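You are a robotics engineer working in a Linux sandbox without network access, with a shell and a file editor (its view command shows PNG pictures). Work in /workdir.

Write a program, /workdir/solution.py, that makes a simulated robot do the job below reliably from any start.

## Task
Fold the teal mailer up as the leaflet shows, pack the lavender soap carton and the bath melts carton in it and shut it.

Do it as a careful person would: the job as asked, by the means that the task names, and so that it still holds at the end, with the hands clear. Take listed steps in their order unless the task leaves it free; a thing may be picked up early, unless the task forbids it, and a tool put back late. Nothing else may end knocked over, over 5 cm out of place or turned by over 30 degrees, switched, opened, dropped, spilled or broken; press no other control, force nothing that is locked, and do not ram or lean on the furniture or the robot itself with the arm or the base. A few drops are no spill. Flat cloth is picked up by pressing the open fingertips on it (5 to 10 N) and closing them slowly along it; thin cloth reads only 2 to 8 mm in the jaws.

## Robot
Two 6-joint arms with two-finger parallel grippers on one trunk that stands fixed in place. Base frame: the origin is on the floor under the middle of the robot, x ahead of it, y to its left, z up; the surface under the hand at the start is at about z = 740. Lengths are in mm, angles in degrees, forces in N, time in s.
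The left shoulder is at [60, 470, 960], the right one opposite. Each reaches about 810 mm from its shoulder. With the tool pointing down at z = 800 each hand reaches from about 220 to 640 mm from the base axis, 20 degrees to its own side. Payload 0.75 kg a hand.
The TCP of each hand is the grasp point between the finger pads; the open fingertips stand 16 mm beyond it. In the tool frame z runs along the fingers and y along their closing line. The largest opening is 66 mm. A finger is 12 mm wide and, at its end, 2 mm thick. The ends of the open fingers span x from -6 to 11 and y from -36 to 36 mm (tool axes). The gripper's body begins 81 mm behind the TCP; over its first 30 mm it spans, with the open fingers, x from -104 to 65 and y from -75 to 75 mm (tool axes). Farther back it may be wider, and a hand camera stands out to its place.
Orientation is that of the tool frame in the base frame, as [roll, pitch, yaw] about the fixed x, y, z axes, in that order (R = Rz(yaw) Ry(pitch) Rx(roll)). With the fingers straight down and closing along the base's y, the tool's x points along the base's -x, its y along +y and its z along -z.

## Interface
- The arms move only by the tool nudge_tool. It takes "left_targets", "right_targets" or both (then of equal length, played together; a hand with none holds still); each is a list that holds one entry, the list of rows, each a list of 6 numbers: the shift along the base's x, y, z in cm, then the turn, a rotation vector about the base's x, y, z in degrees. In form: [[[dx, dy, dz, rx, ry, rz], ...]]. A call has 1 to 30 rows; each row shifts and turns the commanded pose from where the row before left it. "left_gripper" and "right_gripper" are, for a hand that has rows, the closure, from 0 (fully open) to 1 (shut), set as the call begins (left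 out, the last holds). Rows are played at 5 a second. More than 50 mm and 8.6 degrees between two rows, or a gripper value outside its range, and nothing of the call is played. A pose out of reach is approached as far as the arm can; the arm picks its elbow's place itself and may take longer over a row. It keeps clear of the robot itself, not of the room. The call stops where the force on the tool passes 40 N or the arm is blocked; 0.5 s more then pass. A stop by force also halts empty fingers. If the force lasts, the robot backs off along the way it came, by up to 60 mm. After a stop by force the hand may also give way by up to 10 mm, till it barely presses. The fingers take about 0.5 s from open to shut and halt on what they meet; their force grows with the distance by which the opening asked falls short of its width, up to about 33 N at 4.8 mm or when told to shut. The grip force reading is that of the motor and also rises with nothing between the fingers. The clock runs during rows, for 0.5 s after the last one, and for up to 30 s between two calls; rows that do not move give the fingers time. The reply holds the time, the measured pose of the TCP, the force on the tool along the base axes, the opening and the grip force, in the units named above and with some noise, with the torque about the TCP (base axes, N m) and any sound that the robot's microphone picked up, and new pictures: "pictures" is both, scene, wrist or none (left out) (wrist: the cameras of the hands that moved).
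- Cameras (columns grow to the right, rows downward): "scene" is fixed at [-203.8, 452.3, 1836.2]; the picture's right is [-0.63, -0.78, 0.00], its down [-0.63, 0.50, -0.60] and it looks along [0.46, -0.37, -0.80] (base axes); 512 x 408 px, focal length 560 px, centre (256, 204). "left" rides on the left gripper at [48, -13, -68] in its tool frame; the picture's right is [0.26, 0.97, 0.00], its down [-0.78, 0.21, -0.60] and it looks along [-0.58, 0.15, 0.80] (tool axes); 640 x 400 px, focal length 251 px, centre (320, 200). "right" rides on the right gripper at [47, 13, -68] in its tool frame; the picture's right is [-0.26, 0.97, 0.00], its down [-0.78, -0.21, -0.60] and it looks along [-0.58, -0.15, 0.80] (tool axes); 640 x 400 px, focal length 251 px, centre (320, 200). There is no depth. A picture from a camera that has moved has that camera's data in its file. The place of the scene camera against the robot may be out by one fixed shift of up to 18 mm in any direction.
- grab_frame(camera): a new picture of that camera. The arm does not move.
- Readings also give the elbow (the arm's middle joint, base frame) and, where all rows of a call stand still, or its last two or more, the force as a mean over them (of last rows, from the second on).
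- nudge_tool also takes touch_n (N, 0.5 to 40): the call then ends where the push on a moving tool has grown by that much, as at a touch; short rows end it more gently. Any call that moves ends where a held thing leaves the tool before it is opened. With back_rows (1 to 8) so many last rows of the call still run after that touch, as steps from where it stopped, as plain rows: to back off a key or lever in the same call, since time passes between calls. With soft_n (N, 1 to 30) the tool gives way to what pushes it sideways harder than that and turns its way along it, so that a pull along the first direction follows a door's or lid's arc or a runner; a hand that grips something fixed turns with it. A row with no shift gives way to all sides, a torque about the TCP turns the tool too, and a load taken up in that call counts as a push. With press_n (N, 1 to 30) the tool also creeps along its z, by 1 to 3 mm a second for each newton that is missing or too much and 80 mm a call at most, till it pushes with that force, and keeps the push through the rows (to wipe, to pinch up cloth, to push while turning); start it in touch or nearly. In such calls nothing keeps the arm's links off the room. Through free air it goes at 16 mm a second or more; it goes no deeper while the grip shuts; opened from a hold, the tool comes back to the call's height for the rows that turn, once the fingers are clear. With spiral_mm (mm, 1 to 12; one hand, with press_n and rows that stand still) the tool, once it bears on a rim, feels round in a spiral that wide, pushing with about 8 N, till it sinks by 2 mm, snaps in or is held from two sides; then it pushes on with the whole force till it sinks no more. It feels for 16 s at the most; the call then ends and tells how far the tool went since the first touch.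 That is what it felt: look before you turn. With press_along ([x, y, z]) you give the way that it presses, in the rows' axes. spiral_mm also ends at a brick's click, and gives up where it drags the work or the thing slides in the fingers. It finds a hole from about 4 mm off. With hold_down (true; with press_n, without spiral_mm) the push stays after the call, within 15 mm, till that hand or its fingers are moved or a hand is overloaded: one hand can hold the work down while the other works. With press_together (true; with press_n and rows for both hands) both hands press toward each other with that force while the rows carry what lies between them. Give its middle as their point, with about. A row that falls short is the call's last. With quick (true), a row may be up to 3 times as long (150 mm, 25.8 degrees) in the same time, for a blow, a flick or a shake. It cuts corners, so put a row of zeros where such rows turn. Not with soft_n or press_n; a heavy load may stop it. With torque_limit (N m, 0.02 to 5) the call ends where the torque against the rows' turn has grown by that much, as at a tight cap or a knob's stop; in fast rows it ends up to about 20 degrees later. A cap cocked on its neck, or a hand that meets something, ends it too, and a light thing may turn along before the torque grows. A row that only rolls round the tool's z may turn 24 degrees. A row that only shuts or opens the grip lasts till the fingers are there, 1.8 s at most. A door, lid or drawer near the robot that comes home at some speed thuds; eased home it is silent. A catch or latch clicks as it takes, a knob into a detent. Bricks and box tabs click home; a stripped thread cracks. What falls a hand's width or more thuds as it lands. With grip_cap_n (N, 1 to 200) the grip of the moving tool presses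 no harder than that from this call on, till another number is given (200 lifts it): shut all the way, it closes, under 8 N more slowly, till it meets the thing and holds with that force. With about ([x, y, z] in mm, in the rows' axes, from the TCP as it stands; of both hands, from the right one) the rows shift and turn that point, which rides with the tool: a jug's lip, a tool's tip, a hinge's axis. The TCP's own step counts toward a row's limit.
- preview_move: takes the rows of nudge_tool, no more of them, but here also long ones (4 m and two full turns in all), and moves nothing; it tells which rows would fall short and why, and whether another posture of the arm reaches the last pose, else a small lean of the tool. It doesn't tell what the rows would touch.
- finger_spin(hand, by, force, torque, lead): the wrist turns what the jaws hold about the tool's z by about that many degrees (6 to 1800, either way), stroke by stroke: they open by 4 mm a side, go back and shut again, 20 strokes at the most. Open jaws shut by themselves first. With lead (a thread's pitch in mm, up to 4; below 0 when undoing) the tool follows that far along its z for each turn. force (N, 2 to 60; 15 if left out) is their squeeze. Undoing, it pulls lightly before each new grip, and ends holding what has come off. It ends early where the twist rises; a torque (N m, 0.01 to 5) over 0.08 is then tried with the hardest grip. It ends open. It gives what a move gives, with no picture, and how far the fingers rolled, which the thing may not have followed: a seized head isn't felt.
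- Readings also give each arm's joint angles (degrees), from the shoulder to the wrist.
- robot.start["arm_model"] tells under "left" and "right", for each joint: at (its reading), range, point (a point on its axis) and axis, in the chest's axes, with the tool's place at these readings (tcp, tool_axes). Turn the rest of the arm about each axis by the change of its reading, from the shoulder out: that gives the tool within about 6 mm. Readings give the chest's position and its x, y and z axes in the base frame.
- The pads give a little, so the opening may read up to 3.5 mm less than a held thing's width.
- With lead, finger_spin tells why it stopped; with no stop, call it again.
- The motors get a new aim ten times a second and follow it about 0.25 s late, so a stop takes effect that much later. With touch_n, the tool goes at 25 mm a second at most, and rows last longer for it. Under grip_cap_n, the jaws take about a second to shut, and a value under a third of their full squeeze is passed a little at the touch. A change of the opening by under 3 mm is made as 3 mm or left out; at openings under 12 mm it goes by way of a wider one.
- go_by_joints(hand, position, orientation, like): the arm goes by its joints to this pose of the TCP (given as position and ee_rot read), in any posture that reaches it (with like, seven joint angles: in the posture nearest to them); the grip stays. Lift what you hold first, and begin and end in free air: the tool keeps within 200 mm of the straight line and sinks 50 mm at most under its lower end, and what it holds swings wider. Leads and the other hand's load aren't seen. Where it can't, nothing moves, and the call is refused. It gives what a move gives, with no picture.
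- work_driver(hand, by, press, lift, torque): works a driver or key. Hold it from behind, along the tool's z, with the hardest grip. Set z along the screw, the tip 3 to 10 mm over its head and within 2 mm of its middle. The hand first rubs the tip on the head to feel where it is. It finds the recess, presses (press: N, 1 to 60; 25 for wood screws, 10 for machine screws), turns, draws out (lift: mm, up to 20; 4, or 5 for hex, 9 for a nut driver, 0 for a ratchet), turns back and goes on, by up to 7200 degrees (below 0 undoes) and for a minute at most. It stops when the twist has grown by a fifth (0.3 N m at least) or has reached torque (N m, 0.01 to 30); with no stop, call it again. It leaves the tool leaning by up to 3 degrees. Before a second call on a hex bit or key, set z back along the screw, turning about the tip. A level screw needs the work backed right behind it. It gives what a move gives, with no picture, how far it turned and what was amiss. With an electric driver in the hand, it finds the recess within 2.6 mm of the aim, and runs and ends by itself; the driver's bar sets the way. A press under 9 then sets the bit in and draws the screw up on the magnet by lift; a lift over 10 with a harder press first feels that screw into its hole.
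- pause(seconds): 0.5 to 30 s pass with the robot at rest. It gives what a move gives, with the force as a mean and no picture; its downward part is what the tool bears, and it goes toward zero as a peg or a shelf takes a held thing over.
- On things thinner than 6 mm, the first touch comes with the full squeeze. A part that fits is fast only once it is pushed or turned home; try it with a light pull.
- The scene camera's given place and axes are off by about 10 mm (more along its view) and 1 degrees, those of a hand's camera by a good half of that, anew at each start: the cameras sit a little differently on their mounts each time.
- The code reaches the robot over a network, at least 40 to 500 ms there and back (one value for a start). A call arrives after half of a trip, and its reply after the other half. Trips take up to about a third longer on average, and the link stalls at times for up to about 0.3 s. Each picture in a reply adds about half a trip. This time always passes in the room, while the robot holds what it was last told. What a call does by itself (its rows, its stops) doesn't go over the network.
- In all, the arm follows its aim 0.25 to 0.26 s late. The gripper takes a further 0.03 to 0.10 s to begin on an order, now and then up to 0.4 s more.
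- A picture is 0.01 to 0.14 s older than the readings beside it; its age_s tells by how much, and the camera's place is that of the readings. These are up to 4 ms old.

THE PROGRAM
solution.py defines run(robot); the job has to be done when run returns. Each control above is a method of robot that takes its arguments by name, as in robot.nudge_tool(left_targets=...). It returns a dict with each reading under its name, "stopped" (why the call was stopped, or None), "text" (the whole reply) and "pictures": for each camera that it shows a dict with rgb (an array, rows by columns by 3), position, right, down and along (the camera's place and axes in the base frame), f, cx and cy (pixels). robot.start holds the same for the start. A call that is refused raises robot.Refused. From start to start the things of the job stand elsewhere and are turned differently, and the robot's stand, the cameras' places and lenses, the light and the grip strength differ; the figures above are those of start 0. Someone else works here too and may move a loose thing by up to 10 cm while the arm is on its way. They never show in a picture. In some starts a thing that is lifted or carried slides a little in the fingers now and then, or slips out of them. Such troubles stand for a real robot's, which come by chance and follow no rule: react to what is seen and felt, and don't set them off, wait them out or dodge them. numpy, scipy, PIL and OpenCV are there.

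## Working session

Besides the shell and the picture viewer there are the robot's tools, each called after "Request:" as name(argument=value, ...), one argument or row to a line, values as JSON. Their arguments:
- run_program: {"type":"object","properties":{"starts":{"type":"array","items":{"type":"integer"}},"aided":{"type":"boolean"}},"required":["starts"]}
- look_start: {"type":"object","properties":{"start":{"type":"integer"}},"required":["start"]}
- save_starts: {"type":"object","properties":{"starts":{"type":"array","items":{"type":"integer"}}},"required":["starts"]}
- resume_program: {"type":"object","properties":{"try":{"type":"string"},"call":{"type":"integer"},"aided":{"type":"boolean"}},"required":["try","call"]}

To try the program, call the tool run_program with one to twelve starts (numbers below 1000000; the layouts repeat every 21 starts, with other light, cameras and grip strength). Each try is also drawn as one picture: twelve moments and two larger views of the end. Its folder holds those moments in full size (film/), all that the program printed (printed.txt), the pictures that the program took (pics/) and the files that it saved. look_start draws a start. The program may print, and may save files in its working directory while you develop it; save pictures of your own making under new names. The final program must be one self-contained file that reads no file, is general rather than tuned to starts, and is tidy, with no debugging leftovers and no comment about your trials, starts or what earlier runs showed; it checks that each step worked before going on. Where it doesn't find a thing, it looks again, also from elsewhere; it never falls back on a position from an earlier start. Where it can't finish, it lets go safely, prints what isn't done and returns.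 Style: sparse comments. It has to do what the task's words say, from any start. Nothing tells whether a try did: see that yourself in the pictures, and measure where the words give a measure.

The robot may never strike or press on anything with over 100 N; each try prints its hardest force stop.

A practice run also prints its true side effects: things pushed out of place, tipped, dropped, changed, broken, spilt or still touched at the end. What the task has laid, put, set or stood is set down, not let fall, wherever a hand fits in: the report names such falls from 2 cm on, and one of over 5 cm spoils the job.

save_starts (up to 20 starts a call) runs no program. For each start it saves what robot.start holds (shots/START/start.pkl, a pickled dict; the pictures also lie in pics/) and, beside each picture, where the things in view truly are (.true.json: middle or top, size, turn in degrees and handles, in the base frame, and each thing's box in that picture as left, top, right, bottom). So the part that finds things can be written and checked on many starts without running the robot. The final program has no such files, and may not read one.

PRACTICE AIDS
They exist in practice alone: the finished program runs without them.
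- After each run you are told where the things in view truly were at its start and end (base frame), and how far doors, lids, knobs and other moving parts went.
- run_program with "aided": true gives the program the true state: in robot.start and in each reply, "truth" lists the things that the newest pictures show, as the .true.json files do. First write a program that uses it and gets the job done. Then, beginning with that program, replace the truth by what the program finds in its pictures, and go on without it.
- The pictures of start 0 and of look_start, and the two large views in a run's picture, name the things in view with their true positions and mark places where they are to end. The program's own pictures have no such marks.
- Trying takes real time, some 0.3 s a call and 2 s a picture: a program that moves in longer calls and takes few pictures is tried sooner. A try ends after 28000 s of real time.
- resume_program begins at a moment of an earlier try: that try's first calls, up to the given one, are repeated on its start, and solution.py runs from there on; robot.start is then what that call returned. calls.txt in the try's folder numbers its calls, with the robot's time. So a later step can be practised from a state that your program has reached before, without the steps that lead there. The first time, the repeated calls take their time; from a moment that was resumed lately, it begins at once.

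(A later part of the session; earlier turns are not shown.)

```bash
cd /workdir && ls && wc -l src/* && cat src/f_job.py
```

```text
dev
pics
runs
shots
solution.py
src
src_chain_ok
start0
tmp
  121 src/a_kin.py
  190 src/b_arm.py
  102 src/c_box.py
  326 src/d_see.py
  802 src/f_job.py
 1541 total


# ---------------------------------------------------------------- the job

NEAR, FAR, WORK = Mailer(315, -25, -115), Mailer(448, -35, -80), Mailer(405, 0, -90)
DECK = vec(185, 845)
RIM = 66.0
LOOKS = np.array([(36, -6, 111, 25, 54, -44), (21, -3, 121, 59, 58, -11), (43, 3, 97, 25, 60, 34)], float)
SURVEY = np.array([(17, 34, 102, 57, 71, 111), (35, 41, 84, 6, 102, -56), (3, 12, 145, 86, 49, -56), (34, 39, 77, 33, 57, -122),
                   (39, 28, 97, 3, 25, 11), (58, 36, 98, -52, 60, -74), (74, -7, 136, -69, 54, -9), LOOKS[1]])
PRIES = (33, 6), (33, 7.5), (35, 5), (35, 9), (None, None)
TW, TW2, SF = -22, -28, 28
FLAT = np.r_[50, 50, 20, [0.2] * len(CREASES)]


def other(hand):
    return HANDS[hand == 'left']


class Job:
    def __init__(self, robot):
        self.robot, self.body = robot, Body(robot)
        self.arms = self.body.arms
        self.sight, self.box = Sight(self.arms), None
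        self.goods = Carton('lavender soap carton', (52, 76, 19), lavender), Carton('bath melts carton', (46, 70, 18), yellow)
        self.cartons, self.folds, self.task, self.floor = {}, {}, None, np.zeros(3)

    def view(self, camera):
        reply = self.robot.grab_frame(camera=camera)
        return self.sight.view(reply['pictures'][camera], self.arms.get(camera))

    def look(self, posture):
        """Pictures from all cameras, with each hand that is free in that posture."""
        for hand, arm in self.arms.items():
            if not arm.push.any() and (arm.adrift or np.abs(arm.aim - posture).max() > 1):
                self.travel(hand, Way(q=posture), 66)
        return [self.view(camera) for camera in (*HANDS, 'scene')]

    def survey(self):
        """Look at the flat blank from many sides, which tells where it is and how the arms and cameras err."""
        views = []
        for hand in HANDS:
            self.body.sync(hand, LOOKS[1])
        for k, q in enumerate(SURVEY):
            self.body.move(step=45, turn=12, grip=dict.fromkeys(HANDS, 66), **dict.fromkeys(HANDS, [Way(q=q), Way(q=q), Way()]))
            views += [self.view(camera) for camera in (*HANDS, 'scene')[:2 + k % 2]]
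        for box in search(views, Mailer(0, 0, 0), range(170, 540, 20), range(-300, 301, 20), range(-180, 180, 10))[:3]:
            self.sight.forget(views)
            box = self.sight.fit(box, FLAT, views, reaches=(40, 30, 25, 20, 15, 10, 7, 5, 3, 2, 2, 2), learn=True)
            log('survey', box.state()[:3], ints(len(v.gap) for v in views), ints(100 * v.misfit(box) for v in views))
            if max(view.misfit(box) for view in views if view.arm) < 0.08:
                self.box = box
                break
        else:
            return
        for carton in self.goods:
            if not carton.find(views, 2.2):
                self.seek(carton)
        self.cartons = dict(zip(HANDS, sorted(self.goods, key=lambda c: -c.y)))

    def locate(self, folds={}):
        """Find the mailer again after a step that should have given these folds."""
        for posture in LOOKS:
            views = self.look(posture)
            box, settled = self.sight.track(self.box.folded(self.folds), folds, views)
            record(self, box, folds, views)
            packing = min(box.folds[hand + ' outer'] for hand in HANDS) > 80 and box.folds['lid'] < 30
            for carton in self.goods * packing:
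                carton.lies_in(box, views)
            free = [view for view in views if not view.pressed]
            if all(self.agrees(view, box) for view in free) and overlap(free, box) > 8000:
                self.box, self.folds = box, settled
                return
        raise Failed('the mailer does not look as it should')

    def agrees(self, view, box):
        return view.misfit(box, [carton for carton in self.goods if carton.inside]) < 0.1

    def confirm(self):
        """Before touching the mailer: is it still where it was?"""
        if not self.agrees(self.view('scene'), self.box):
            raise Failed('the mailer has moved')

    def seek(self, carton):
        """Look for a carton over both sides of the table."""
        views = []
        for x, y, camera in ((400, 330, -X), (300, 400, -X), (400, 230, X)):
            for hand, arm in self.arms.items():
                if not arm.push.any():
                    self.travel(hand, Way(vec(x, y * SIDE[hand], 980), aim_tool(-Z + 0.3 * X, camera + SIDE[hand] * Y)), 66)
            views += [self.view(camera) for camera in (*HANDS, 'scene')]
            if carton.find(views, 2.2):
                return
        if not carton.find(views, 8):
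            raise Failed(f'the {carton.name} was not found')

    def tool(self, hand, tilt, bearing, camera):
        """Tool axes: leaning by tilt toward the hand's own side (bearing 0), the lid (90) or the robot (-90)."""
        out = -SIDE[hand] * self.box.U
        back = sin(tilt) * (cos(bearing) * out + sin(bearing) * self.box.V) + cos(tilt) * Z
        return aim_tool(-back, cos(camera) * out + sin(camera) * self.box.V)

    def spot(self, hand, u, v, w=0.0, panel='base', folds=()):
        """A point of the mailer, with u counted toward that hand's side."""
        name = panel if panel in PANELS else f'{hand} {panel}'
        folds = {n if n in PANELS else f'{hand} {n}': a for n, a in dict(folds).items()}
        return self.box.folded(folds).at(-SIDE[hand] * u, v, w, name)

    def go(self, hand, ways, width=None, step=12, squeeze=200):
        """Play one hand's waypoints; if the other holds the mailer down, it braces against their pushes."""
        paths, holder = {hand: ways if isinstance(ways, list) else [ways]}, self.arms[other(hand)]
        pushes = [way.push * vec(1, 1, 0) for way in paths[hand]]
        if holder.push[2] < -12 and (np.any(pushes) or np.any(holder.push[:2])):
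            paths[holder.hand] = [Way(push=holder.push[2] * Z - 0.8 * push) for push in pushes]
        self.body.move(step=step, grip=None if width is None else {hand: width}, squeeze=squeeze, **paths)

    def wait(self, seconds):
        self.body.take(self.robot.pause(seconds=seconds))

    def room(self, hand, postures):
        """How clear the hand is of the mailer, the other hand, the table and the deck in each posture."""
        balls = [self.arms[hand].balls(q) for q in postures]
        centres, radii = np.vstack([c for c, _ in balls]), np.concatenate([r for _, r in balls])
        theirs, their_radii = self.arms[other(hand)].balls(self.arms[other(hand)].q)
        free = np.min([centres[:, 2] - TABLE, (np.linalg.norm(centres[:, None] - theirs, axis=2) - their_radii).min(1),
                       np.linalg.norm(np.maximum(centres[:, [0, 2]] - DECK, 0), axis=1), self.box.distance(centres)], axis=0)
        return (free - radii).reshape(len(postures), -1).min(1)

    def travel(self, hand, way, width=None, then=()):
        """Swing through free air to a waypoint, by a detour if the straight way is not clear."""
        arm, best = self.arms[hand], None
        if arm.adrift or arm.miss() > 8:
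            arm.bias = np.zeros(6)
            self.body.sync(hand, arm.q)
        ends = arm.aim, arm.posture(way)
        enough = min(20, *(self.room(hand, ends) - 3))
        for back, out, up in ((0, 0, 0), (0, 0, 50), (0, 70, 30), (30, 70, 90), (30, 150, 60), (80, 150, 140)):
            shift = vec(-back, out * SIDE[hand], up)
            stops = [arm.solve(arm.pose(q)[0] + shift, arm.pose(q)[1], q)[0] for q in ends if up] + [ends[1]]
            room = self.room(hand, np.vstack([np.linspace(a, b, 14) for a, b in zip([ends[0]] + stops, stops)])).min()
            if best is None or room > best[0]:
                best = room, stops
            if room >= enough:
                break
        if best[0] < enough:
            log('   tight travel', hand, round(best[0]), round(enough))
        self.body.move(step=45, turn=12, grip=None if width is None else {hand: width},
                       **{hand: [Way(q=q, point=way.point) for q in best[1]] + list(then)})

    def withdraw(self, hand, distance=60, out=0, width=None):
        """Take the hand back along its fingers and up, then out to its side."""
        arm = self.arms[hand]
        p, R = arm.pose(arm.aim)
        back, unwind = p + 8 * Z - distance * R[:, 2], SIDE[hand] * (arm.aim[5] - np.clip(arm.aim[5], -155, 155))
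        self.go(hand, [Way(p + 8 * Z), Way(back), Way(back - out * SIDE[hand] * self.box.U, R @ rot(Z, unwind))], width, 25)

    def let_go(self):
        """Whatever was going on: stop pushing, let go and take both hands away."""
        for hand, arm in self.arms.items():
            if self.box is None or (not arm.push.any() and self.room(hand, [arm.q])[0] > 25):
                continue
            if arm.adrift:
                self.body.sync(hand, arm.q)
            self.go(hand, Way(), min(arm.width + 14, 66))
            for distance in (70, 35, 0):
                try:
                    self.withdraw(hand, distance)
                    break
                except Failed:
                    self.body.sync(hand, arm.q)

    def fold(self, hand, crease):
        return self.box.folds[crease if crease in PANELS else f'{hand} {crease}']

    def plant(self, hand, p, force, point=TIP):
        """Set a fingertip down from just above and press; gives the place where it bears."""
        arm = self.arms[hand]
        self.go(hand, Way(p + 7 * Z, point=point), step=8)
        self.body.settle(hand, within=1.5)
        for depth in (0, 2, 4, 6, 8, 11):
            self.go(hand, [Way(p - depth * Z, point=point), Way(push=-min(force, 6) * Z, point=point)], step=4)
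            at = arm.pose(point=point)[0]
            if arm.force[2] > 3.5 and at[2] > p[2] - depth - 0.3:
                break
        else:
            raise Failed(f'the {hand} hand found nothing to press on')
        arm.aim = arm.solve(at, arm.pose(arm.aim)[1], arm.aim, point)[0]
        if force > 6:
            self.go(hand, Way(push=-force * Z, point=point))
        return at

    def hold(self, hand, u, v, tilt, bearing, camera, force=18, height=CARD, lean=0):
        """Press the mailer to the table with the fingertips, and see where it then lies."""
        R = self.tool(hand, tilt, bearing, camera)
        p = self.spot(hand, u, v, height)
        self.travel(hand, Way(p + 20 * Z - 85 * R[:, 2], R), 0)
        self.confirm()
        self.go(hand, Way(p + 20 * Z), step=40)
        self.plant(hand, p + 2.5 * sin(tilt) * Z, force)
        if lean:
            self.lean(hand, lean)
        self.locate()
        if np.linalg.norm(self.spot(hand, u, v, height) - p) > 15:
            raise Failed('the mailer has moved')

    def drag(self, goal, grips, tools):
        """Slide the mailer to a new place under a fingertip of each hand."""
        start, force = self.box, 9
        for h in HANDS:
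            p, R = start.at(*grips[h], CARD), tools[h]
            self.travel(h, Way(p + 20 * Z - 85 * R[:, 2], R), 0, [Way(p + 20 * Z)])
        first = {h: self.plant(h, start.at(*grips[h], CARD + 2.5), force) for h in HANDS}
        paths = {h: [] for h in HANDS}
        for t in np.linspace(0, 1, 5)[1:]:
            box = Mailer(start.x + (goal.x - start.x) * t, start.y + (goal.y - start.y) * t, start.yaw + wrap(goal.yaw - start.yaw) * t)
            turn = box.R @ start.R.T
            for h, path in paths.items():
                p = box.at(0, 0) + turn @ (first[h] - start.at(0, 0))
                path.append(Way(p, tools[h], force * (0.6 * unit(p - (path[-1].p if path else first[h]) + 1e-6) - Z)))
        self.body.move(step=14, **paths)
        show(self.body, 'dragged', *HANDS)
        self.body.move(**{h: Way(push=-3 * Z) for h in HANDS})
        ends = {h: self.arms[h].pose() for h in HANDS}
        was, now = first['left'] - first['right'], ends['left'][0] - ends['right'][0]
        turn = np.degrees(np.arctan2(cross(was, now)[2], was @ now))
        p = (ends['left'][0] + ends['right'][0]) / 2 + rot(Z, turn) @ (start.at(0, 0) - (first['left'] + first['right']) / 2)
        self.box = Mailer(p[0], p[1], start.yaw + turn, start.folds)
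        self.body.move(step=25, **{h: [Way(p + 8 * Z), Way(p + 20 * Z - 85 * R[:, 2])] for h, (p, R) in ends.items()})

    def bring(self, goal):
        """Drag the flat blank toward the goal, as far as one stroke can turn it."""
        inside = np.argwhere(cv2.distanceTransform((CHART[::8, ::8] >= 0).astype('u1'), cv2.DIST_L2, 5) > 11)[::5, ::-1] * 2.0 - 300
        turn, grips = wrap(goal.yaw - self.box.yaw), {}
        if abs(turn) > 55:
            yaw = self.box.yaw + 55 * np.sign(turn)
            span = inside @ rot(Z, yaw)[:2, :2].T
            goal = Mailer(*(vec(365, 0) - (span.min(0) + span.max(0)) / 2), yaw)
        places = np.array([inside @ box.R[:2, :2].T + (box.x, box.y) for box in (self.box, goal)])
        for h in HANDS:
            best = places.mean(1, keepdims=True) * (0, 0.8) + (370, 140 * SIDE[h])
            grips[h] = inside[(np.sum((places - best) ** 2, 2) + 20 * np.maximum(290 - places[..., 0], 0) ** 2).sum(0).argmin()]
        self.drag(goal, grips, {h: aim_tool(-Z - 0.25 * SIDE[h] * Y, SIDE[h] * Y - X) for h in HANDS})

    def shift(self, goal):
        """Drag the mailer, with its back wall up, by its side flaps."""
        tools = {h: aim_tool(-Z - 0.25 * SIDE[h] * Y + 0.05 * self.box.V, SIDE[h] * (Y - self.box.U)) for h in HANDS}
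        self.drag(goal, {h: (-SIDE[h] * 180, -8) for h in HANDS}, tools)

    def slide(self, hand, shift):
        """Take the mailer along under the fingertip that holds it."""
        arm = self.arms[hand]
        self.go(hand, Way(push=-9 * Z))
        self.go(hand, [Way(push=5 * unit(shift) - 9 * Z), Way(arm.pose(arm.aim)[0] + shift, push=5 * unit(shift) - 9 * Z), Way(push=-3 * Z)], step=16)
        self.box = Mailer(self.box.x + shift[0], self.box.y + shift[1], self.box.yaw, self.box.folds)

    def pry(self, hand, edge, out, pivot, axis, camera, angle, force):
        """Raise a flat panel's edge by friction and ease it back, so that it keeps a bend."""
        arm, holder, width = self.arms[hand], self.arms[other(hand)], 24
        R = aim_tool(-cos(11) * Z - sin(11) * out, camera)
        point, along = finger(R, out, width), np.cross(Z, out)
        inward = along * np.clip(unit(holder.pose()[0] - edge) @ along, -0.15, 0.15) - out
        pivot = pivot * vec(1, 1, 0) + TABLE * Z
        edge = edge * vec(1, 1, 0) + TABLE * Z

        def way(turn, push, back=0):
            p = self.floor + pivot + rot(axis, turn) @ (edge + back * out - pivot)
            return Way(p, rot(axis, 0.85 * turn) @ R, push * rot(axis, 0.7 * turn) @ inward, point)
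        self.travel(hand, Way(edge + 6 * out + 45 * Z, R, point=point), width)
        self.floor = Z * (self.plant(hand, edge + 6 * out, 5, point) - edge)[2]
< truncated lines 286-542 >
...', hand)
            for z in (16, 8):
                self.go(hand, Way(self.spot(hand, 89.5, -10, z), push=-1.3 * squeeze * Z), squeeze=squeeze, step=4)
                show(self.body, f'drawn w{self.arms[hand].width}', hand)
            self.go(hand, Way(push=-4 * Z))
            self.go(hand, Way(push=-4 * Z), 12)
            show(self.body, f'loose w{self.arms[hand].width}', hand)
            if self.body.clicks > clicks + 1:
                break
        self.go(hand, Way(), 26)
        self.go(hand, [Way(self.spot(hand, 90, -10, 50)), Way(self.spot(hand, 90, -10, 90))], step=16)
        self.go(hand, Way(self.spot(hand, 89, -10, 88), tool(8)), 0)
        self.plant(hand, self.spot(hand, 89, -10, 67), 19)
        show(self.body, f'seated {self.body.clicks}', hand)
        self.withdraw(hand, 60, 110)

    def fold_side(self, hand):
        self.hold_floor(other(hand))
        loose = self.fold(other(hand), 'outer') < 80
        for wall in ('front', 'back') * loose:
            self.right_wall(hand, wall)
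        for _ in range(2):
            if self.fold(hand, 'outer') < 28:
                self.raise_side(hand)
                self.locate({f'{hand} outer': 43})
        if self.fold(hand, 'outer') < 28:
            raise Failed('the side wall does not stay up')
        if loose and self.fold(hand, 'back') < 84:
            self.right_wall(hand, 'back')
        self.roll_wall(hand)
        self.withdraw(other(hand), 80, 130)

    def hold_wall(self, hand):
        """Take the side wall between the fingers and hold it down."""
        R = rot(self.box.U, 30) @ self.tool(hand, 0, 0, 90)
        p = self.spot(hand, 89.5, 0, 51)
        self.travel(hand, Way(p - 60 * R[:, 2], R), 40, [Way(p)])
        self.go(hand, Way(), 0)
        self.wait(0.5)
        show(self.body, f'wall {self.arms[hand].width}', hand)
        self.go(hand, Way(push=-15 * Z))

    def leave_wall(self, hand):
        self.go(hand, Way())
        self.go(hand, Way(), 36)
        self.withdraw(hand, 60, 130)

    def fold_tuck(self, hand):
        """Take the tuck flap by its faces from the side and turn it over."""
        side = -SIDE[hand] * self.box.U

        def way(angle, back=0):
            box = self.box.folded({'tuck': angle})
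            up = box.frame('tuck')[1][:, 1]
            R = aim_tool(-cos(8) * side - sin(8) * up, up)
            return Way(box.at(-SIDE[hand] * 54, 265, CARD / 2, 'tuck') - back * R[:, 2], R)
        rest = self.box.folds['tuck']
        self.travel(hand, way(rest, 50), 50, [way(rest)])
        self.go(hand, Way(), 0)
        self.wait(0.5)
        show(self.body, f'pinched {self.arms[hand].width}', hand)
        self.go(hand, [way(a) for a in np.linspace(rest, 128, 7)[1:]])
        self.wait(5)
        snap(self.body, 'tuck', hand, az=200)
        show(self.body, 'turned', hand)
        self.go(hand, [way(a) for a in (110, 92, 74)])
        self.go(hand, Way(), 30)
        self.go(hand, way(74, 100), step=20)

    def fold_wing(self, hand):
        """Push the lid's wing round with one finger and squeeze it against the lid with both."""
        front, side = -self.box.V, -SIDE[hand] * self.box.U

        def way(angle, width, bearing, force=0.0, gap=0.5, u=124):
            R = self.tool(hand, 68, bearing, 180)
            w = self.bend(hand, 'wing', u, 170, {'wing': angle}, R, force, gap)
            w.point = finger(R, front, width)
            return w
        self.travel(hand, way(self.box.folds[hand + ' wing'], 64, 10, 0, 24), 64)
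        for angle, bearing, force in ((20, 10, 2.5), (45, 8, 3), (70, 4, 3), (95, 0, 3.5), (120, 0, 5), (135, 0, 6)):
            self.go(hand, way(angle, 64, bearing, force, u=121))
            show(self.body, 'round', hand)
        snap(self.body, 'round', hand, az=200, el=60)
        for width, u, force in ((31, 53, 4), (21, 48, 2), (12, 46, 0.5)):
            R = self.tool(hand, 68, 0, 180)
            self.go(hand, Way(self.spot(hand, u, 174, width / 2, 'lid'), R, -force * side), width)
            show(self.body, f'squeeze {self.arms[hand].width}', hand)
        self.wait(6)
        snap(self.body, 'squeezed', hand, az=200, el=60)
        self.go(hand, Way(self.spot(hand, 54, 174, 9, 'lid')), 26)
        self.go(hand, Way(self.spot(hand, 70, 176, 11, 'lid')), 34)
        show(self.body, 'half out', hand)
        self.go(hand, [Way(self.spot(hand, 100, 178, 12, 'lid')), Way(self.spot(hand, 170, 190, 13, 'lid'))], step=15)

    def fold_flaps(self, hand):
        self.hold_wall(other(hand))
        self.locate()
        if self.fold(hand, 'tuck') < 55:
            self.fold_tuck(hand)
            self.locate({'tuck': 72})
        if self.fold(hand, 'wing') < 86:
            self.fold_wing(hand)
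        self.leave_wall(other(hand))

    def shut(self, hand):
        """Straddle the lid's front edge, which keeps the tuck flap turned in, and bring the lid down."""
        def way(lid, tuck, width, gap=0.5, force=0.0):
            R = rot(self.box.U, 0.42 * lid) @ self.tool(hand, 36 - 0.25 * lid, 0, 0)
            w = self.bend(hand, 'tuck', -6, 256, {'lid': lid, 'tuck': tuck}, R, 0, gap)
            return Way(w.p, R, -force * self.box.folded({'lid': lid}).frame('lid')[1][:, 1], finger(R, -self.box.V, width))
        self.hold(other(hand), 90, -4, 48, 0, 90, 20, RIM)
        show(self.body, 'held', other(hand))
        lid, tuck = self.box.folds['lid'], self.box.folds['tuck']
        self.travel(hand, way(lid, tuck, 46, 22), 46)
        for a, t, width, force in ((lid, tuck, 46, 1), (lid, 98, 40, 4), (lid + 5, 114, 31, 6), (20, 116, 28, 6), (35, 116, 27, 6), (50, 116, 27, 6),
                                   (58, 116, 27, 6), (64, 116, 27, 5), (68, 114, 28, 4)):
            self.go(hand, way(a, t, width, 0.5, force), width)
            show(self.body, f'shut {a:.0f} w{self.arms[hand].width}', hand)
            if a in (20, 68):
                snap(self.body, 'shut', hand, az=270, el=10)
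        R = rot(self.box.U, -4) @ self.tool(hand, 20, 0, 0)
        for a, width in ((72, 36), (80, 48), (90, 48)):
            point = finger(R, self.box.V, width)
            self.go(hand, Way(self.spot(hand, -6, 207, 0, 'lid', {'lid': a}), R, -3 * Z, point), width)
            show(self.body, 'down', hand)
        for f in (7, 10, 14):
            self.go(hand, Way(push=-f * Z, point=point))
            show(self.body, 'press', hand)
        snap(self.body, 'pressed', hand, az=270, el=10)
        self.withdraw(hand, 60, 150)
        self.withdraw(other(hand), 60, 80)

    def pick(self, hand, carton, plan):
        """Look at the carton from just above it and grip it. The plan gives the grasp for where it then lies."""
        arm, grasp = self.arms[hand], plan()
        for _ in range(5):
            self.travel(hand, Way(grasp.p - 80 * grasp.R[:, 2], grasp.R), 66)
            self.body.settle(hand, within=2)
            if not carton.find([self.view(hand)], 2.2) and not carton.find([self.view('scene')], 2.2):
                self.seek(carton)
                self.travel(hand, Way(q=LOOKS[0]))
            grasp, (p, R) = plan(), arm.pose()
            log('   carton', vec(carton.x, carton.y, carton.yaw), grasp.p - p - 80 * R[:, 2])
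            if np.linalg.norm(grasp.p - p - 80 * R[:, 2]) > 20 or np.linalg.norm(log_rot(grasp.R @ R.T)) > 0.3:
                continue
            self.go(hand, Way(grasp.p + 28 * Z, grasp.R))
            self.body.settle(hand)
            self.go(hand, grasp, step=10)
            self.go(hand, Way(), 0, squeeze=9)
            self.wait(0.7)
            show(self.body, f'gripped {arm.width}', hand)
            if self.holds(hand, carton):
                return grasp
            self.go(hand, Way(), 66)
            self.go(hand, Way(grasp.p + 60 * Z))
        raise Failed(f'the {carton.name} could not be gripped')

    def holds(self, hand, carton):
        return -5 < self.arms[hand].width - carton.size[0] < 3

    def carry(self, hand, carton, ways, step):
        self.body.move(step=step, turn=10, **{hand: ways})
        if not self.holds(hand, carton):
            raise Failed(f'the {carton.name} slipped out')

    def park(self, hand):
        """Set this hand's carton down at the side, out of the way of the folding."""
        arm, carton = self.arms[hand], self.cartons[hand]
        lift = 25 if self.box.folds['back'] < 10 else 105
        spots = np.array([(350, y * SIDE[hand], TABLE + 6) for y in range(410, 511, 20)])
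        goal = Way(spots[np.argmax(np.minimum(self.box.distance(spots), 65))])

        def plan():
            p, long = vec(carton.x, carton.y, TABLE + 6), rot(Z, carton.yaw)[:, 1]
            home = unit((vec(60, 470 * SIDE[hand], 0) - p) * (1, 1, 0))
            for lean in (0, 0.2, 0.4, 0.6):
                for camera in sorted((long, -long), key=lambda c: -c @ home):
                    R = aim_tool(-Z - lean * (0.6 * long * (home @ long) + 0.4 * home), camera)
                    for yaw in (90 + 40 * SIDE[hand], -90 + 40 * SIDE[hand]):
                        goal.R = rot(Z, yaw - carton.yaw) @ R
                        try:
                            q = np.array([arm.posture(Way(at, axes)) for at, axes in (
                                (p, R), (p - 80 * R[:, 2], R), (p + lift * Z, R), (goal.p, goal.R), (goal.p + lift * Z, goal.R))])
                        except Failed:
                            continue
                        if np.abs(q[:, 5]).max() < 160 and q[:, 1].max() < 65 and q[:, 2].min() > 20:
                            return Way(p, R)
            raise Failed(f'the {carton.name} is out of reach')
        grasp = self.pick(hand, carton, plan)
        self.carry(hand, carton, [Way(grasp.p + 10 * Z), Way(grasp.p + lift * Z)], 15)
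        ends = arm.aim, arm.posture(Way(goal.p + lift * Z, goal.R))
        ways = [Way(grasp.p + (goal.p - grasp.p) * t + lift * Z, arm.pose(ends[0] + (ends[1] - ends[0]) * t)[1]) for t in np.linspace(0, 1, 7)[1:]]
        self.carry(hand, carton, ways + [Way(goal.p + 18 * Z)], 25)
        self.body.settle(hand, within=1.5)
        self.go(hand, Way(goal.p - Z), step=6)
        self.go(hand, Way(), 66)
        self.withdraw(hand, 75)
        if not carton.find([self.view(hand)], 2.2):
            self.seek(carton)

    def pack(self, hand):
        """Lay this hand's carton on the floor of the box, on its own side."""
        carton, side = self.cartons[hand], -SIDE[hand] * self.box.U
        there = rot(self.box.U, 10) @ self.tool(hand, 0, 0, 90)

        def plan():
            R = min((rot(Z, carton.yaw - self.box.yaw + flip) @ there for flip in (0, 180)), key=lambda R: np.linalg.norm(log_rot(R @ there.T)))
            return Way(vec(carton.x, carton.y, TABLE + 6) - 4 * unit(R[:, 0] * vec(1, 1, 0)), R)
        p, goal = self.pick(hand, carton, plan).p, self.spot(hand, 56 - carton.size[0] / 2, -3, CARD + 6)
        first = self.cartons[other(hand)]
        if first.inside and (goal - (first.x, first.y, 0)) @ side < 45:
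            goal = goal + first.size[2] * Z
        self.carry(hand, carton, [Way(p + 15 * Z), Way(p + 105 * Z)], 20)
        over = Way(goal + 95 * Z - 20 * self.box.V, there)
        self.carry(hand, carton, [Way(q=self.arms[hand].posture(Way(over.p + 110 * side - 25 * self.box.V, there))), over], 30)
        self.body.settle(hand)
        show(self.body, 'over', hand)
        self.carry(hand, carton, [Way(goal + 70 * Z - 2 * self.box.V), Way(goal + 22 * Z)], 12)
        self.body.settle(hand, within=1.5)
        self.go(hand, Way(goal), step=6)
        show(self.body, 'down', hand)
        self.go(hand, Way(), carton.size[0] + 7)
        self.go(hand, [Way(goal + 30 * Z), Way(goal + 85 * Z - 15 * self.box.V), Way(goal + 95 * Z - 30 * self.box.V + 140 * side)], step=20)

    def achieve(self, task, step, done, folds={}, tries=3):
        """Try a step until the pictures show it done."""
        self.task, trouble = task, 'it did not work out'
        for _ in range(tries):
            if done():
                break
            try:
                step()
            except (Failed, self.robot.Refused) as error:
                log('TROUBLE', task, repr(error))
                trouble = error
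                self.let_go()
            if self.box:
                self.locate(folds)
            show(self.body, '== ' + task)
        if not done():
            raise Failed(trouble)
        checkpoint(self.body, task)

    def achieve_folds(self, task, step, hand, **folds):
        """The same for creases, each given with the least fold that will do and the fold to expect."""
        folds = {n if n in PANELS else f'{hand} {n}'.replace('_', ' '): limits for n, limits in folds.items()}
        self.achieve(task, lambda: step(hand), lambda: all(self.box.folds[n] > least for n, (least, _) in folds.items()),
                     {n: expected for n, (_, expected) in folds.items()})

    def lies_at(self, goal, within=18):
        return abs(wrap(goal.yaw - self.box.yaw)) < within / 2.2 and np.linalg.norm(self.box.at(0, 0) - goal.at(0, 0)) < within

    def parked(self, hand):
        carton = self.cartons[hand]
        return abs(carton.x - 350) < 25 and carton.y * SIDE[hand] > 390 and abs(wrap(2 * (carton.yaw - 90 - 40 * SIDE[hand]))) < 30

    def do(self):
        self.achieve('find the mailer and the cartons', self.survey, lambda: self.cartons)
        for hand in HANDS:
            self.achieve(f'move the {self.cartons[hand].name} aside', lambda: self.park(hand), lambda: self.parked(hand))
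        self.achieve('slide the blank into reach', lambda: self.bring(NEAR), lambda: self.lies_at(NEAR, 15), tries=9)
        self.achieve_folds('raise the back wall', self.raise_back, 'right', back=(25, 40))
        self.achieve_folds('bend the front wall', self.start_front, 'right', front=(13, 23))
        self.achieve_folds('crease the back wall', self.crease_back, 'right', back=(78, 88))
        self.achieve('slide the mailer away', lambda: self.shift(FAR), lambda: self.lies_at(FAR))
        self.achieve_folds('raise the front wall', self.raise_front, 'right', front=(38, 52))
        self.achieve_folds('crease the front wall', self.crease_front, 'right', front=(78, 90))
        self.achieve('slide the mailer back', lambda: self.shift(WORK), lambda: self.lies_at(WORK, 12))
        for hand in HANDS:
            self.achieve_folds(f'fold the {hand} ears in', self.fold_ears, hand, back_ear=(60, 82), front_ear=(60, 82))
        for hand in HANDS[::-1]:
            self.achieve_folds(f'roll the {hand} side wall', self.fold_side, hand, outer=(82, 90), top=(70, 90), inner=(70, 90))
        for hand in HANDS:
            self.achieve(f'pack the {self.cartons[hand].name}', lambda: self.pack(hand), lambda: self.cartons[hand].inside)
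        for hand in HANDS[::-1]:
            self.achieve_folds(f'fold in the tuck flap and the {hand} wing', self.fold_flaps, hand, tuck=(55, 72), wing=(86, 97))
        self.achieve_folds('shut the lid', self.shut, 'left', lid=(84, 90))
```

```bash
cd /workdir && cat src/a_kin.py src/b_arm.py src/c_box.py
```

```text
import re

import cv2
import numpy as np
from scipy.ndimage import map_coordinates
from scipy.optimize import least_squares
from scipy.spatial.transform import Rotation

HANDS = ('left', 'right')
SIDE = {'left': 1.0, 'right': -1.0}
X, Y, Z = np.eye(3)
TABLE = 740.0


class Failed(Exception):
    """A step cannot be done."""


def vec(*a):
    return np.array(a, float)


def unit(v):
    return np.asarray(v, float) / np.linalg.norm(v)


def sin(degrees):
    return np.sin(np.radians(degrees))


def cos(degrees):
    return np.cos(np.radians(degrees))


def exp_rot(w):
    a = np.sqrt(w[0] ** 2 + w[1] ** 2 + w[2] ** 2)
    if a < 1e-12:
        return np.eye(3)
    k = np.array([[0, -w[2], w[1]], [w[2], 0, -w[0]], [-w[1], w[0], 0]]) / a
    return np.eye(3) + np.sin(a) * k + (1 - np.cos(a)) * k @ k


def log_rot(R):
    w = vec(R[2, 1] - R[1, 2], R[0, 2] - R[2, 0], R[1, 0] - R[0, 1]) / 2
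    s, c = np.sqrt(w @ w), (np.trace(R) - 1) / 2
    if c < -0.9:
        return Rotation.from_matrix(R).as_rotvec()
    return w * np.arctan2(s, c) / s if s > 1e-12 else w


def rot(axis, degrees):
    return exp_rot(unit(axis) * np.radians(degrees))


def cross(a, b):
    return a[..., [1, 2, 0]] * b[..., [2, 0, 1]] - a[..., [2, 0, 1]] * b[..., [1, 2, 0]]


def wrap(degrees):
    return (degrees + 180) % 360 - 180


# ---------------------------------------------------------------- arm model

Q_LOW = vec(-175, -104, 2, -175, -105, -175)
Q_HIGH = vec(175, 70, 178, 175, 126, 175)
LINKS = np.array([[0, 0, 48.05], [59.55, 0, 300], [200, 0, 0], [100, 0, 0], [104.74, 0, 0], [95, 0, 0]])
FLANGE = np.array([[0, 0, 1], [0, 1, 0], [-1, 0, 0.0]])
MASSES = ((1, 0.8, (20, 0, 220)), (2, 0.79, (105, 0, 0)), (3, 0.32, (51, 0, 0)),
          (4, 0.41, (47, 0, 10)), (5, 0.75, (15, 0, 10)))
TIP = vec(4, 0, 16)


def chain(hand, q):
    """TCP, tool axes, and each joint's point, axis and link frame."""
    s = SIDE[hand]
    p, R = vec(60, 470 * s, 911.95), np.eye(3)
    points, axes, frames = [], [], []
    for k, sign, a, link in zip((2, 1, 1, 0, 1, 0), (-s, 1, 1, -s, 1, -s), np.radians(q - vec(0, 0, 90, 0, 0, 0)), LINKS):
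        points.append(p)
        axes.append(R[:, k] * sign)
        i, j, M = (k + 1) % 3, (k + 2) % 3, np.eye(3)
        M[i, i] = M[j, j] = np.cos(a)
        M[j, i] = np.sin(sign * a)
        M[i, j] = -M[j, i]
        R = R @ M
        p = p + R @ link
        frames.append(R)
    return p, R @ FLANGE, np.array(points), np.array(axes), frames


def forward(hand, q):
    return chain(hand, q)[:2]


def jacobian(hand, q, point=(0, 0, 0)):
    p, R, points, axes, _ = chain(hand, q)
    return p, R, np.vstack([cross(axes, p + R @ point - points).T, axes.T])


def inverse(hand, p, R, q, margin=0.0, steps=40):
    """Joint angles nearest to q that give the pose, and the error left (mm)."""
    weight = vec(1, 1, 1, 150, 150, 150)
    for _ in range(steps):
        p0, R0, J = jacobian(hand, q)
        e = np.r_[p - p0, log_rot(R @ R0.T)] * weight
        if np.abs(e).max() < 0.02:
            break
        J = J * weight[:, None]
        d = np.degrees(np.linalg.solve(J.T @ J + 20 * np.eye(6), J.T @ e))
        q = np.clip(q + d * min(1, 20 / np.abs(d).max()), Q_LOW + margin, Q_HIGH - margin)
    return q, np.abs(e).max()


def weight_torque(hand, q):
    _, _, points, axes, frames = chain(hand, q)
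    torque = np.zeros(6)
    for j, mass, centre in MASSES:
        lever = points[j] + frames[j] @ centre - points[:j + 1]
        torque[:j + 1] += np.sum(axes[:j + 1] * cross(lever, -9.81e-3 * mass * Z), 1)
    return torque


# ---------------------------------------------------------------- motion

STIFFNESS = vec(1.38, 4.4, 5.1, 0.85, 1.3, 0.4)
SAG = vec(0, 0.11, 0.12, 0, 0.1, 0)
PLAY = vec(0.26, 0.15, 0.36, 0.11, 0.11, 0.28)
PLAY_LOADED = vec(0, 0.05, 0.03, 0, 0, 0)


class Arm:
    """One arm: its calibration, the pose that it is meant to have and the pose that it was told."""

    def __init__(self, hand):
        self.hand, self.side = hand, SIDE[hand]
        self.offset, self.shift, self.mount = np.zeros(6), np.zeros(3), np.zeros(6)
        self.bias, self.slack, self.push = np.zeros(6), np.zeros(6), np.zeros(3)
        self.q = self.aim = self.told = self.camera = None
        self.point, self.adrift = TIP, True

    def read(self, reply):
        h = self.hand
        q = np.delete(np.array(reply[h + '_joint angles'], float), 2)
        p, R = np.array(reply[h + '_position']), Rotation.from_euler('xyz', reply[h + '_ee_rot'], degrees=True).as_matrix()
        self.q = q + np.clip(inverse(h, p, R, q, steps=2)[0] - q, -0.07, 0.07)
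        self.read_pose = p, R
        self.force = np.array(reply.get(h + '_mean force', reply[h + '_force']))
        self.width = reply[h + '_gripper_width']

    def pose(self, q=None, point=TIP):
        """True place of a point of the tool, and the tool's true axes."""
        p, R = forward(self.hand, (self.q if q is None else q) + self.offset)
        return p + self.shift + R @ point, R

    def miss(self):
        return np.linalg.norm(self.pose()[0] - self.pose(self.aim)[0])

    def solve(self, p, R, q, point=TIP, margin=2.0):
        q, error = inverse(self.hand, p - self.shift - R @ point, R, q + self.offset, margin)
        return q - self.offset, error

    def posture(self, way):
        """Joint angles for a waypoint, with the wrist bent down."""
        if way.q is not None:
            return way.q
        for twist, roll in ((0, 0), (0, 110), (0, -110), (100, 60), (100, -60)):
            q, error = self.solve(way.p, way.R, vec(35, 20, 100, twist, 60, roll), way.point)
            if q[4] < 0:
                q, error = self.solve(way.p, way.R, np.r_[q[:3], wrap(q[3] + 180), -q[4], wrap(q[5] + 180)], way.point)
            if error < 1 and q[4] > 8:
                return q
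        raise Failed(f'the {self.hand} arm cannot reach {way.p.round()}')

    def balls(self, q):
        """Centres and radii of balls that cover the hand and the forearm."""
        p, R, joints, _, _ = chain(self.hand, q + self.offset)
        w = self.width / 2
        hand = np.array([(4, s * y, z, r) for s in (-1, 1) for y, z, r in (
            (w, 8, 8), (w + 6, -15, 16), (w + 12, -45, 26), (25, -93, 34), (55, -93, 30))]
            + [(44, -13 * self.side, -93, 28), (-50, 0, -110, 32), (-80, 0, -110, 32), (0, 0, -140, 40)])
        forearm = [joints[5], joints[4], joints[3], (joints[2] + joints[3]) / 2]
        return np.vstack([p + hand[:, :3] @ R.T, forearm]) + self.shift, np.r_[hand[:, 3], [42] * 4]

    def torque(self, q, push):
        return jacobian(self.hand, q, self.point)[2][:3].T @ push / 1000

    def command(self, q, push):
        """The pose to ask for so that the joints come to q, pushing with that force."""
        load, torque = weight_torque(self.hand, q), self.torque(q, push)
        q = q + self.bias - SAG * load + self.slack * (PLAY + PLAY_LOADED * np.abs(load - torque)) + torque / STIFFNESS
        return forward(self.hand, np.clip(q, Q_LOW + 0.5, Q_HIGH - 0.5))


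class Way:
    """A waypoint: where a point of the tool goes, the tool's axes, and the force it pushes with."""

    def __init__(self, p=None, R=None, push=(0, 0, 0), point=TIP, q=None):
        self.p, self.R, self.push, self.point, self.q = p, R, np.array(push, float), np.array(point, float), q


class Body:
    def __init__(self, robot):
        self.robot = robot
        self.arms = {h: Arm(h) for h in HANDS}
        self.clicks = 0
        self.take(robot.start)
        for hand, arm in self.arms.items():
            (p, R), (eye, axes) = arm.read_pose, camera_pose(robot.start['pictures'][hand])
            arm.aim, arm.told, arm.camera = arm.q, arm.read_pose, (R.T @ (eye - p), R.T @ axes)

    def take(self, reply):
        self.reply = reply
        self.clicks += sum(line.count('click') for line in reply['text'].split('\n') if line.startswith('heard'))
        for arm in self.arms.values():
            arm.read(reply)
        return reply

    def sync(self, hand, q):
        """Go to these joint angles by an absolute order, so that the commanded pose is known."""
        arm = self.arms[hand]
        arm.slack, arm.push = np.sign(q - arm.q), np.zeros(3)
        p, R = arm.command(q, arm.push)
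        self.take(self.robot.go_by_joints(hand=hand, position=p.tolist(), like=np.insert(q, 2, 0).tolist(),
                                          orientation=Rotation.from_matrix(R).as_euler('xyz', degrees=True).tolist()))
        arm.aim, arm.told, arm.adrift = q, (p, R), False

    def plan(self, paths, step, turn):
        """Joint angles and pushes, row by row, along each hand's waypoints."""
        rows = {h: [(self.arms[h].aim, self.arms[h].push)] for h in paths}
        for i in range(max(map(len, paths.values()))):
            legs, n = {}, 1
            for h, path in paths.items():
                q0, push0 = rows[h][-1]
                way = path[i] if i < len(path) else Way(push=push0)
                p0, R0 = self.arms[h].pose(q0, way.point)
                p1, R1 = self.arms[h].pose(way.q, way.point) if way.q is not None else (way.p, way.R)
                d = np.zeros(3) if p1 is None else p1 - p0
                w = np.zeros(3) if R1 is None else log_rot(R1 @ R0.T)
                legs[h] = way, q0, push0, p0, R0, d, w
                n = max(n, np.linalg.norm(d) / step, np.degrees(np.linalg.norm(w)) / turn, np.linalg.norm(way.push - push0) / 3)
                if way.q is not None:
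                    n = max(n, np.abs(way.q - q0).max() / turn, np.abs(way.q - q0)[:3].sum() * 9 / step)
            n = int(np.ceil(n - 1e-6))
            for h, (way, q0, push0, p0, R0, d, w) in legs.items():
                for t in np.arange(1, n + 1) / n:
                    last = rows[h][-1][0]
                    if way.q is not None:
                        q = q0 + (way.q - q0) * t
                    else:
                        q, error = self.arms[h].solve(p0 + d * t, exp_rot(w * t) @ R0, last, way.point)
                        if error > 3 or q[4] < 6 or np.abs(q - last).max() > 25:
                            raise Failed(f'the {h} arm cannot reach {np.round(p0 + d * t)} ({error:.0f}, {q.round()})')
                    rows[h].append((q, push0 + (way.push - push0) * t))
        return rows

    def move(self, step=12, turn=5, grip=None, squeeze=200, **paths):
        """Play the waypoints of one hand or both together."""
        paths = {h: p if isinstance(p, list) else [p] for h, p in paths.items()}
        plan, poses = self.plan(paths, step, turn), []
        for rows in zip(*(zip(plan[h], plan[h][1:]) for h in paths)):
            poses.append({h: arm.told for h, arm in self.arms.items()})
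            for h, ((q0, push0), (q, push)) in zip(paths, rows):
                arm = self.arms[h]
                arm.point = paths[h][-1].point
                arm.slack = np.clip(arm.slack + (q - q0 + 0.3 * arm.torque(q, push - push0) / STIFFNESS) / 0.12, -1, 1)
                poses[-1][h] = arm.command(q, push)
        self.play(poses, list(paths), {'grip_cap_n': squeeze, **{h + '_gripper': 1 - w / 66 for h, w in grip.items()}} if grip else {})
        for h in paths:
            self.arms[h].aim, self.arms[h].push = plan[h][-1]

    def play(self, poses, hands, order):
        """Send the poses as rows. Any stop sets both hands' commands back to where the hands are."""
        while poses:
            rows, done, told = [], [], {h: self.arms[h].told for h in hands}
            for k, pose in enumerate(poses):
                legs = np.array([np.r_[(pose[h][0] - told[h][0]) / 10, np.degrees(log_rot(pose[h][1] @ told[h][1].T))] for h in hands])
                n = int(max(np.linalg.norm(legs[:, :3], axis=1).max() / 4.8, np.linalg.norm(legs[:, 3:], axis=1).max() / 8.4)) + 1
                if len(rows) + n > 30:
                    break
                rows, done, told = rows + [legs / n] * n, done + [k] * n, pose
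            targets = {h + '_targets': [np.array(rows)[:, i].tolist()] for i, h in enumerate(hands)}
            stopped = self.take(self.robot.nudge_tool(**targets, **order))['stopped']
            for h, arm in self.arms.items():
                arm.told = told.get(h, arm.told)
                arm.adrift |= bool(stopped) or f'{h} hand out of reach' in self.reply['text']
                if stopped:
                    arm.slack = np.zeros(6)
                    arm.told = arm.command(arm.q, np.zeros(3))
            if not stopped:
                poses = poses[done[-1] + 1:]
            elif 'left the tool' in stopped:
                poses, hands = poses[done[int(re.search(r'row (\d+)', stopped)[1]) - 1]:], HANDS
            else:
                for arm in self.arms.values():
                    arm.aim, arm.push = arm.q, np.zeros(3)
                raise Failed(stopped)

    def settle(self, *hands, within=1.0, tries=3):
        """In free air: take out what the soft joints leave between aim and place."""
        for _ in range(tries):
            off = [h for h in hands if self.arms[h].miss() > within]
            if not off:
                return
            for h in off:
                arm = self.arms[h]
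                error = arm.aim - arm.q
                turned = (error * arm.slack < 0) & (np.abs(error) > 0.08)
                arm.slack = np.where(turned, np.sign(error), arm.slack)
                arm.bias = np.clip(arm.bias + 0.8 * error, -2, 2)
            self.move(**{h: Way() for h in off})


# ---------------------------------------------------------------- the mailer
# Box frame: u to the right, v toward the lid, w up from the table. Outlines are those of the flat blank.

CARD = 2.8


def both(half):
    return half + [(-u, v) for u, v in half[::-1] if u]


def blank():
    """Each panel's parent, a point and the axis of its crease, and its outline."""
    panels = {
        'base': (None, (0, 0), X, both([(93.2, -56.3), (93.2, 56.3)])),
        'front': ('base', (0, -56.3), -X, both([(0, -109), (7.5, -112), (11, -119), (91, -119), (91, -56.3)])),
        'back': ('base', (0, 56.3), X, both([(91, 56.3), (91, 119.5)])),
        'lid': ('back', (0, 119.5), X, both([(82.2, 119.5), (82.2, 229.3)])),
        'tuck': ('lid', (0, 229.3), X, both([(77, 229.3), (76.5, 265), (75, 273), (71, 279), (65, 283.3), (57, 285)]))}
    ear = [(90, 59.5), (139, 59.5), (142, 62.5), (142, 101.8), (118, 115.2), (90, 117.5)]
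    wing = [(82.2, 122.5), (91, 124.2), (100, 128), (108, 133.5), (116, 141), (128, 156), (136, 170), (136, 203), (82.2, 223)]
    for hand in HANDS:
        s = -SIDE[hand]
        for name, parent, crease, outline in (
                ('outer', 'base', 93.2, [(93.2, -57.3), (156.3, -57.3), (156.3, 57.3), (93.2, 57.3)]),
                ('top', hand + ' outer', 156.3, [(156.3, -53.2), (163.2, -53.2), (163.2, 53.2), (156.3, 53.2)]),
                ('inner', hand + ' top', 163.2, [(163.2, -53), (225, -50), (225, 50), (163.2, 53)]),
                ('front ear', 'front', 90, [(u, -v) for u, v in ear[::-1]]),
                ('back ear', 'back', 90, ear),
                ('wing', 'lid', 82.2, wing)):
            panels[f'{hand} {name}'] = parent, (s * crease, 0), -s * Y, [(s * u, v) for u, v in outline[::int(s)]]
    return {n: (parent, vec(*at, CARD / 2), axis, np.array(outline, float)) for n, (parent, at, axis, outline) in panels.items()}


PANELS = blank()
NAMES = list(PANELS)
CREASES = NAMES[1:]
CORNERS = np.vstack([outline for *_, outline in PANELS.values()])
CORNER_PANEL = np.repeat(np.arange(len(NAMES)), [len(outline) for *_, outline in PANELS.values()])


class Mailer:
    """Where the mailer lies and how far each crease is folded."""

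    def __init__(self, x, y, yaw, folds=()):
        self.x, self.y, self.yaw = x, y, yaw
        self.folds = {**dict.fromkeys(CREASES, 0.0), **dict(folds)}
        self.R = rot(Z, yaw)
        self.U, self.V = self.R[:, 0], self.R[:, 1]
        self.frames = {'base': (vec(x, y, TABLE), self.R)}

    def folded(self, folds):
        return Mailer(self.x, self.y, self.yaw, {**self.folds, **folds})

    def state(self):
        return vec(self.x, self.y, self.yaw, *(self.folds[n] for n in CREASES))

    @staticmethod
    def of(state):
        return Mailer(*state[:3], zip(CREASES, state[3:]))

    def frame(self, panel):
        if panel not in self.frames:
            parent, at, axis, _ = PANELS[panel]
            p, R = self.frame(parent)
            turned = R @ exp_rot(axis * np.radians(self.folds[panel]))
            self.frames[panel] = p + (R - turned) @ at, turned
        return self.frames[panel]

    def all_frames(self):
        return map(np.array, zip(*map(self.frame, NAMES)))

    def corners(self):
        p, R = (a[CORNER_PANEL] for a in self.all_frames())
        return p + np.einsum('nij,nj->ni', R[:, :, :2], CORNERS) + R[:, :, 2] * CARD / 2

    def at(self, u, v, w=0.0, panel='base'):
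        p, R = self.frame(panel)
        return p + R @ vec(u, v, w)

    def distance(self, points):
        """How far each point is from the nearest panel."""
        nearest = np.full(len(points), np.inf)
        for name, (_, _, _, outline) in PANELS.items():
            p, R = self.frame(name)
            local = (points - p) @ R
            beside = np.maximum(np.maximum(outline.min(0) - local[:, :2], local[:, :2] - outline.max(0)), 0)
            nearest = np.minimum(nearest, np.sqrt((beside ** 2).sum(1) + local[:, 2] ** 2))
        return nearest


def aim_tool(along, camera):
    """Tool axes with the fingers along that way and the camera's side as near as can be to the other."""
    z = unit(along)
    x = unit(camera - z * (z @ camera))
    return np.column_stack([x, cross(z, x), z])


def finger(R, toward, width):
    """Tip of the finger that stands on that side of the tool."""
    return TIP + Y * np.sign(R[:, 1] @ toward) * width / 2
```

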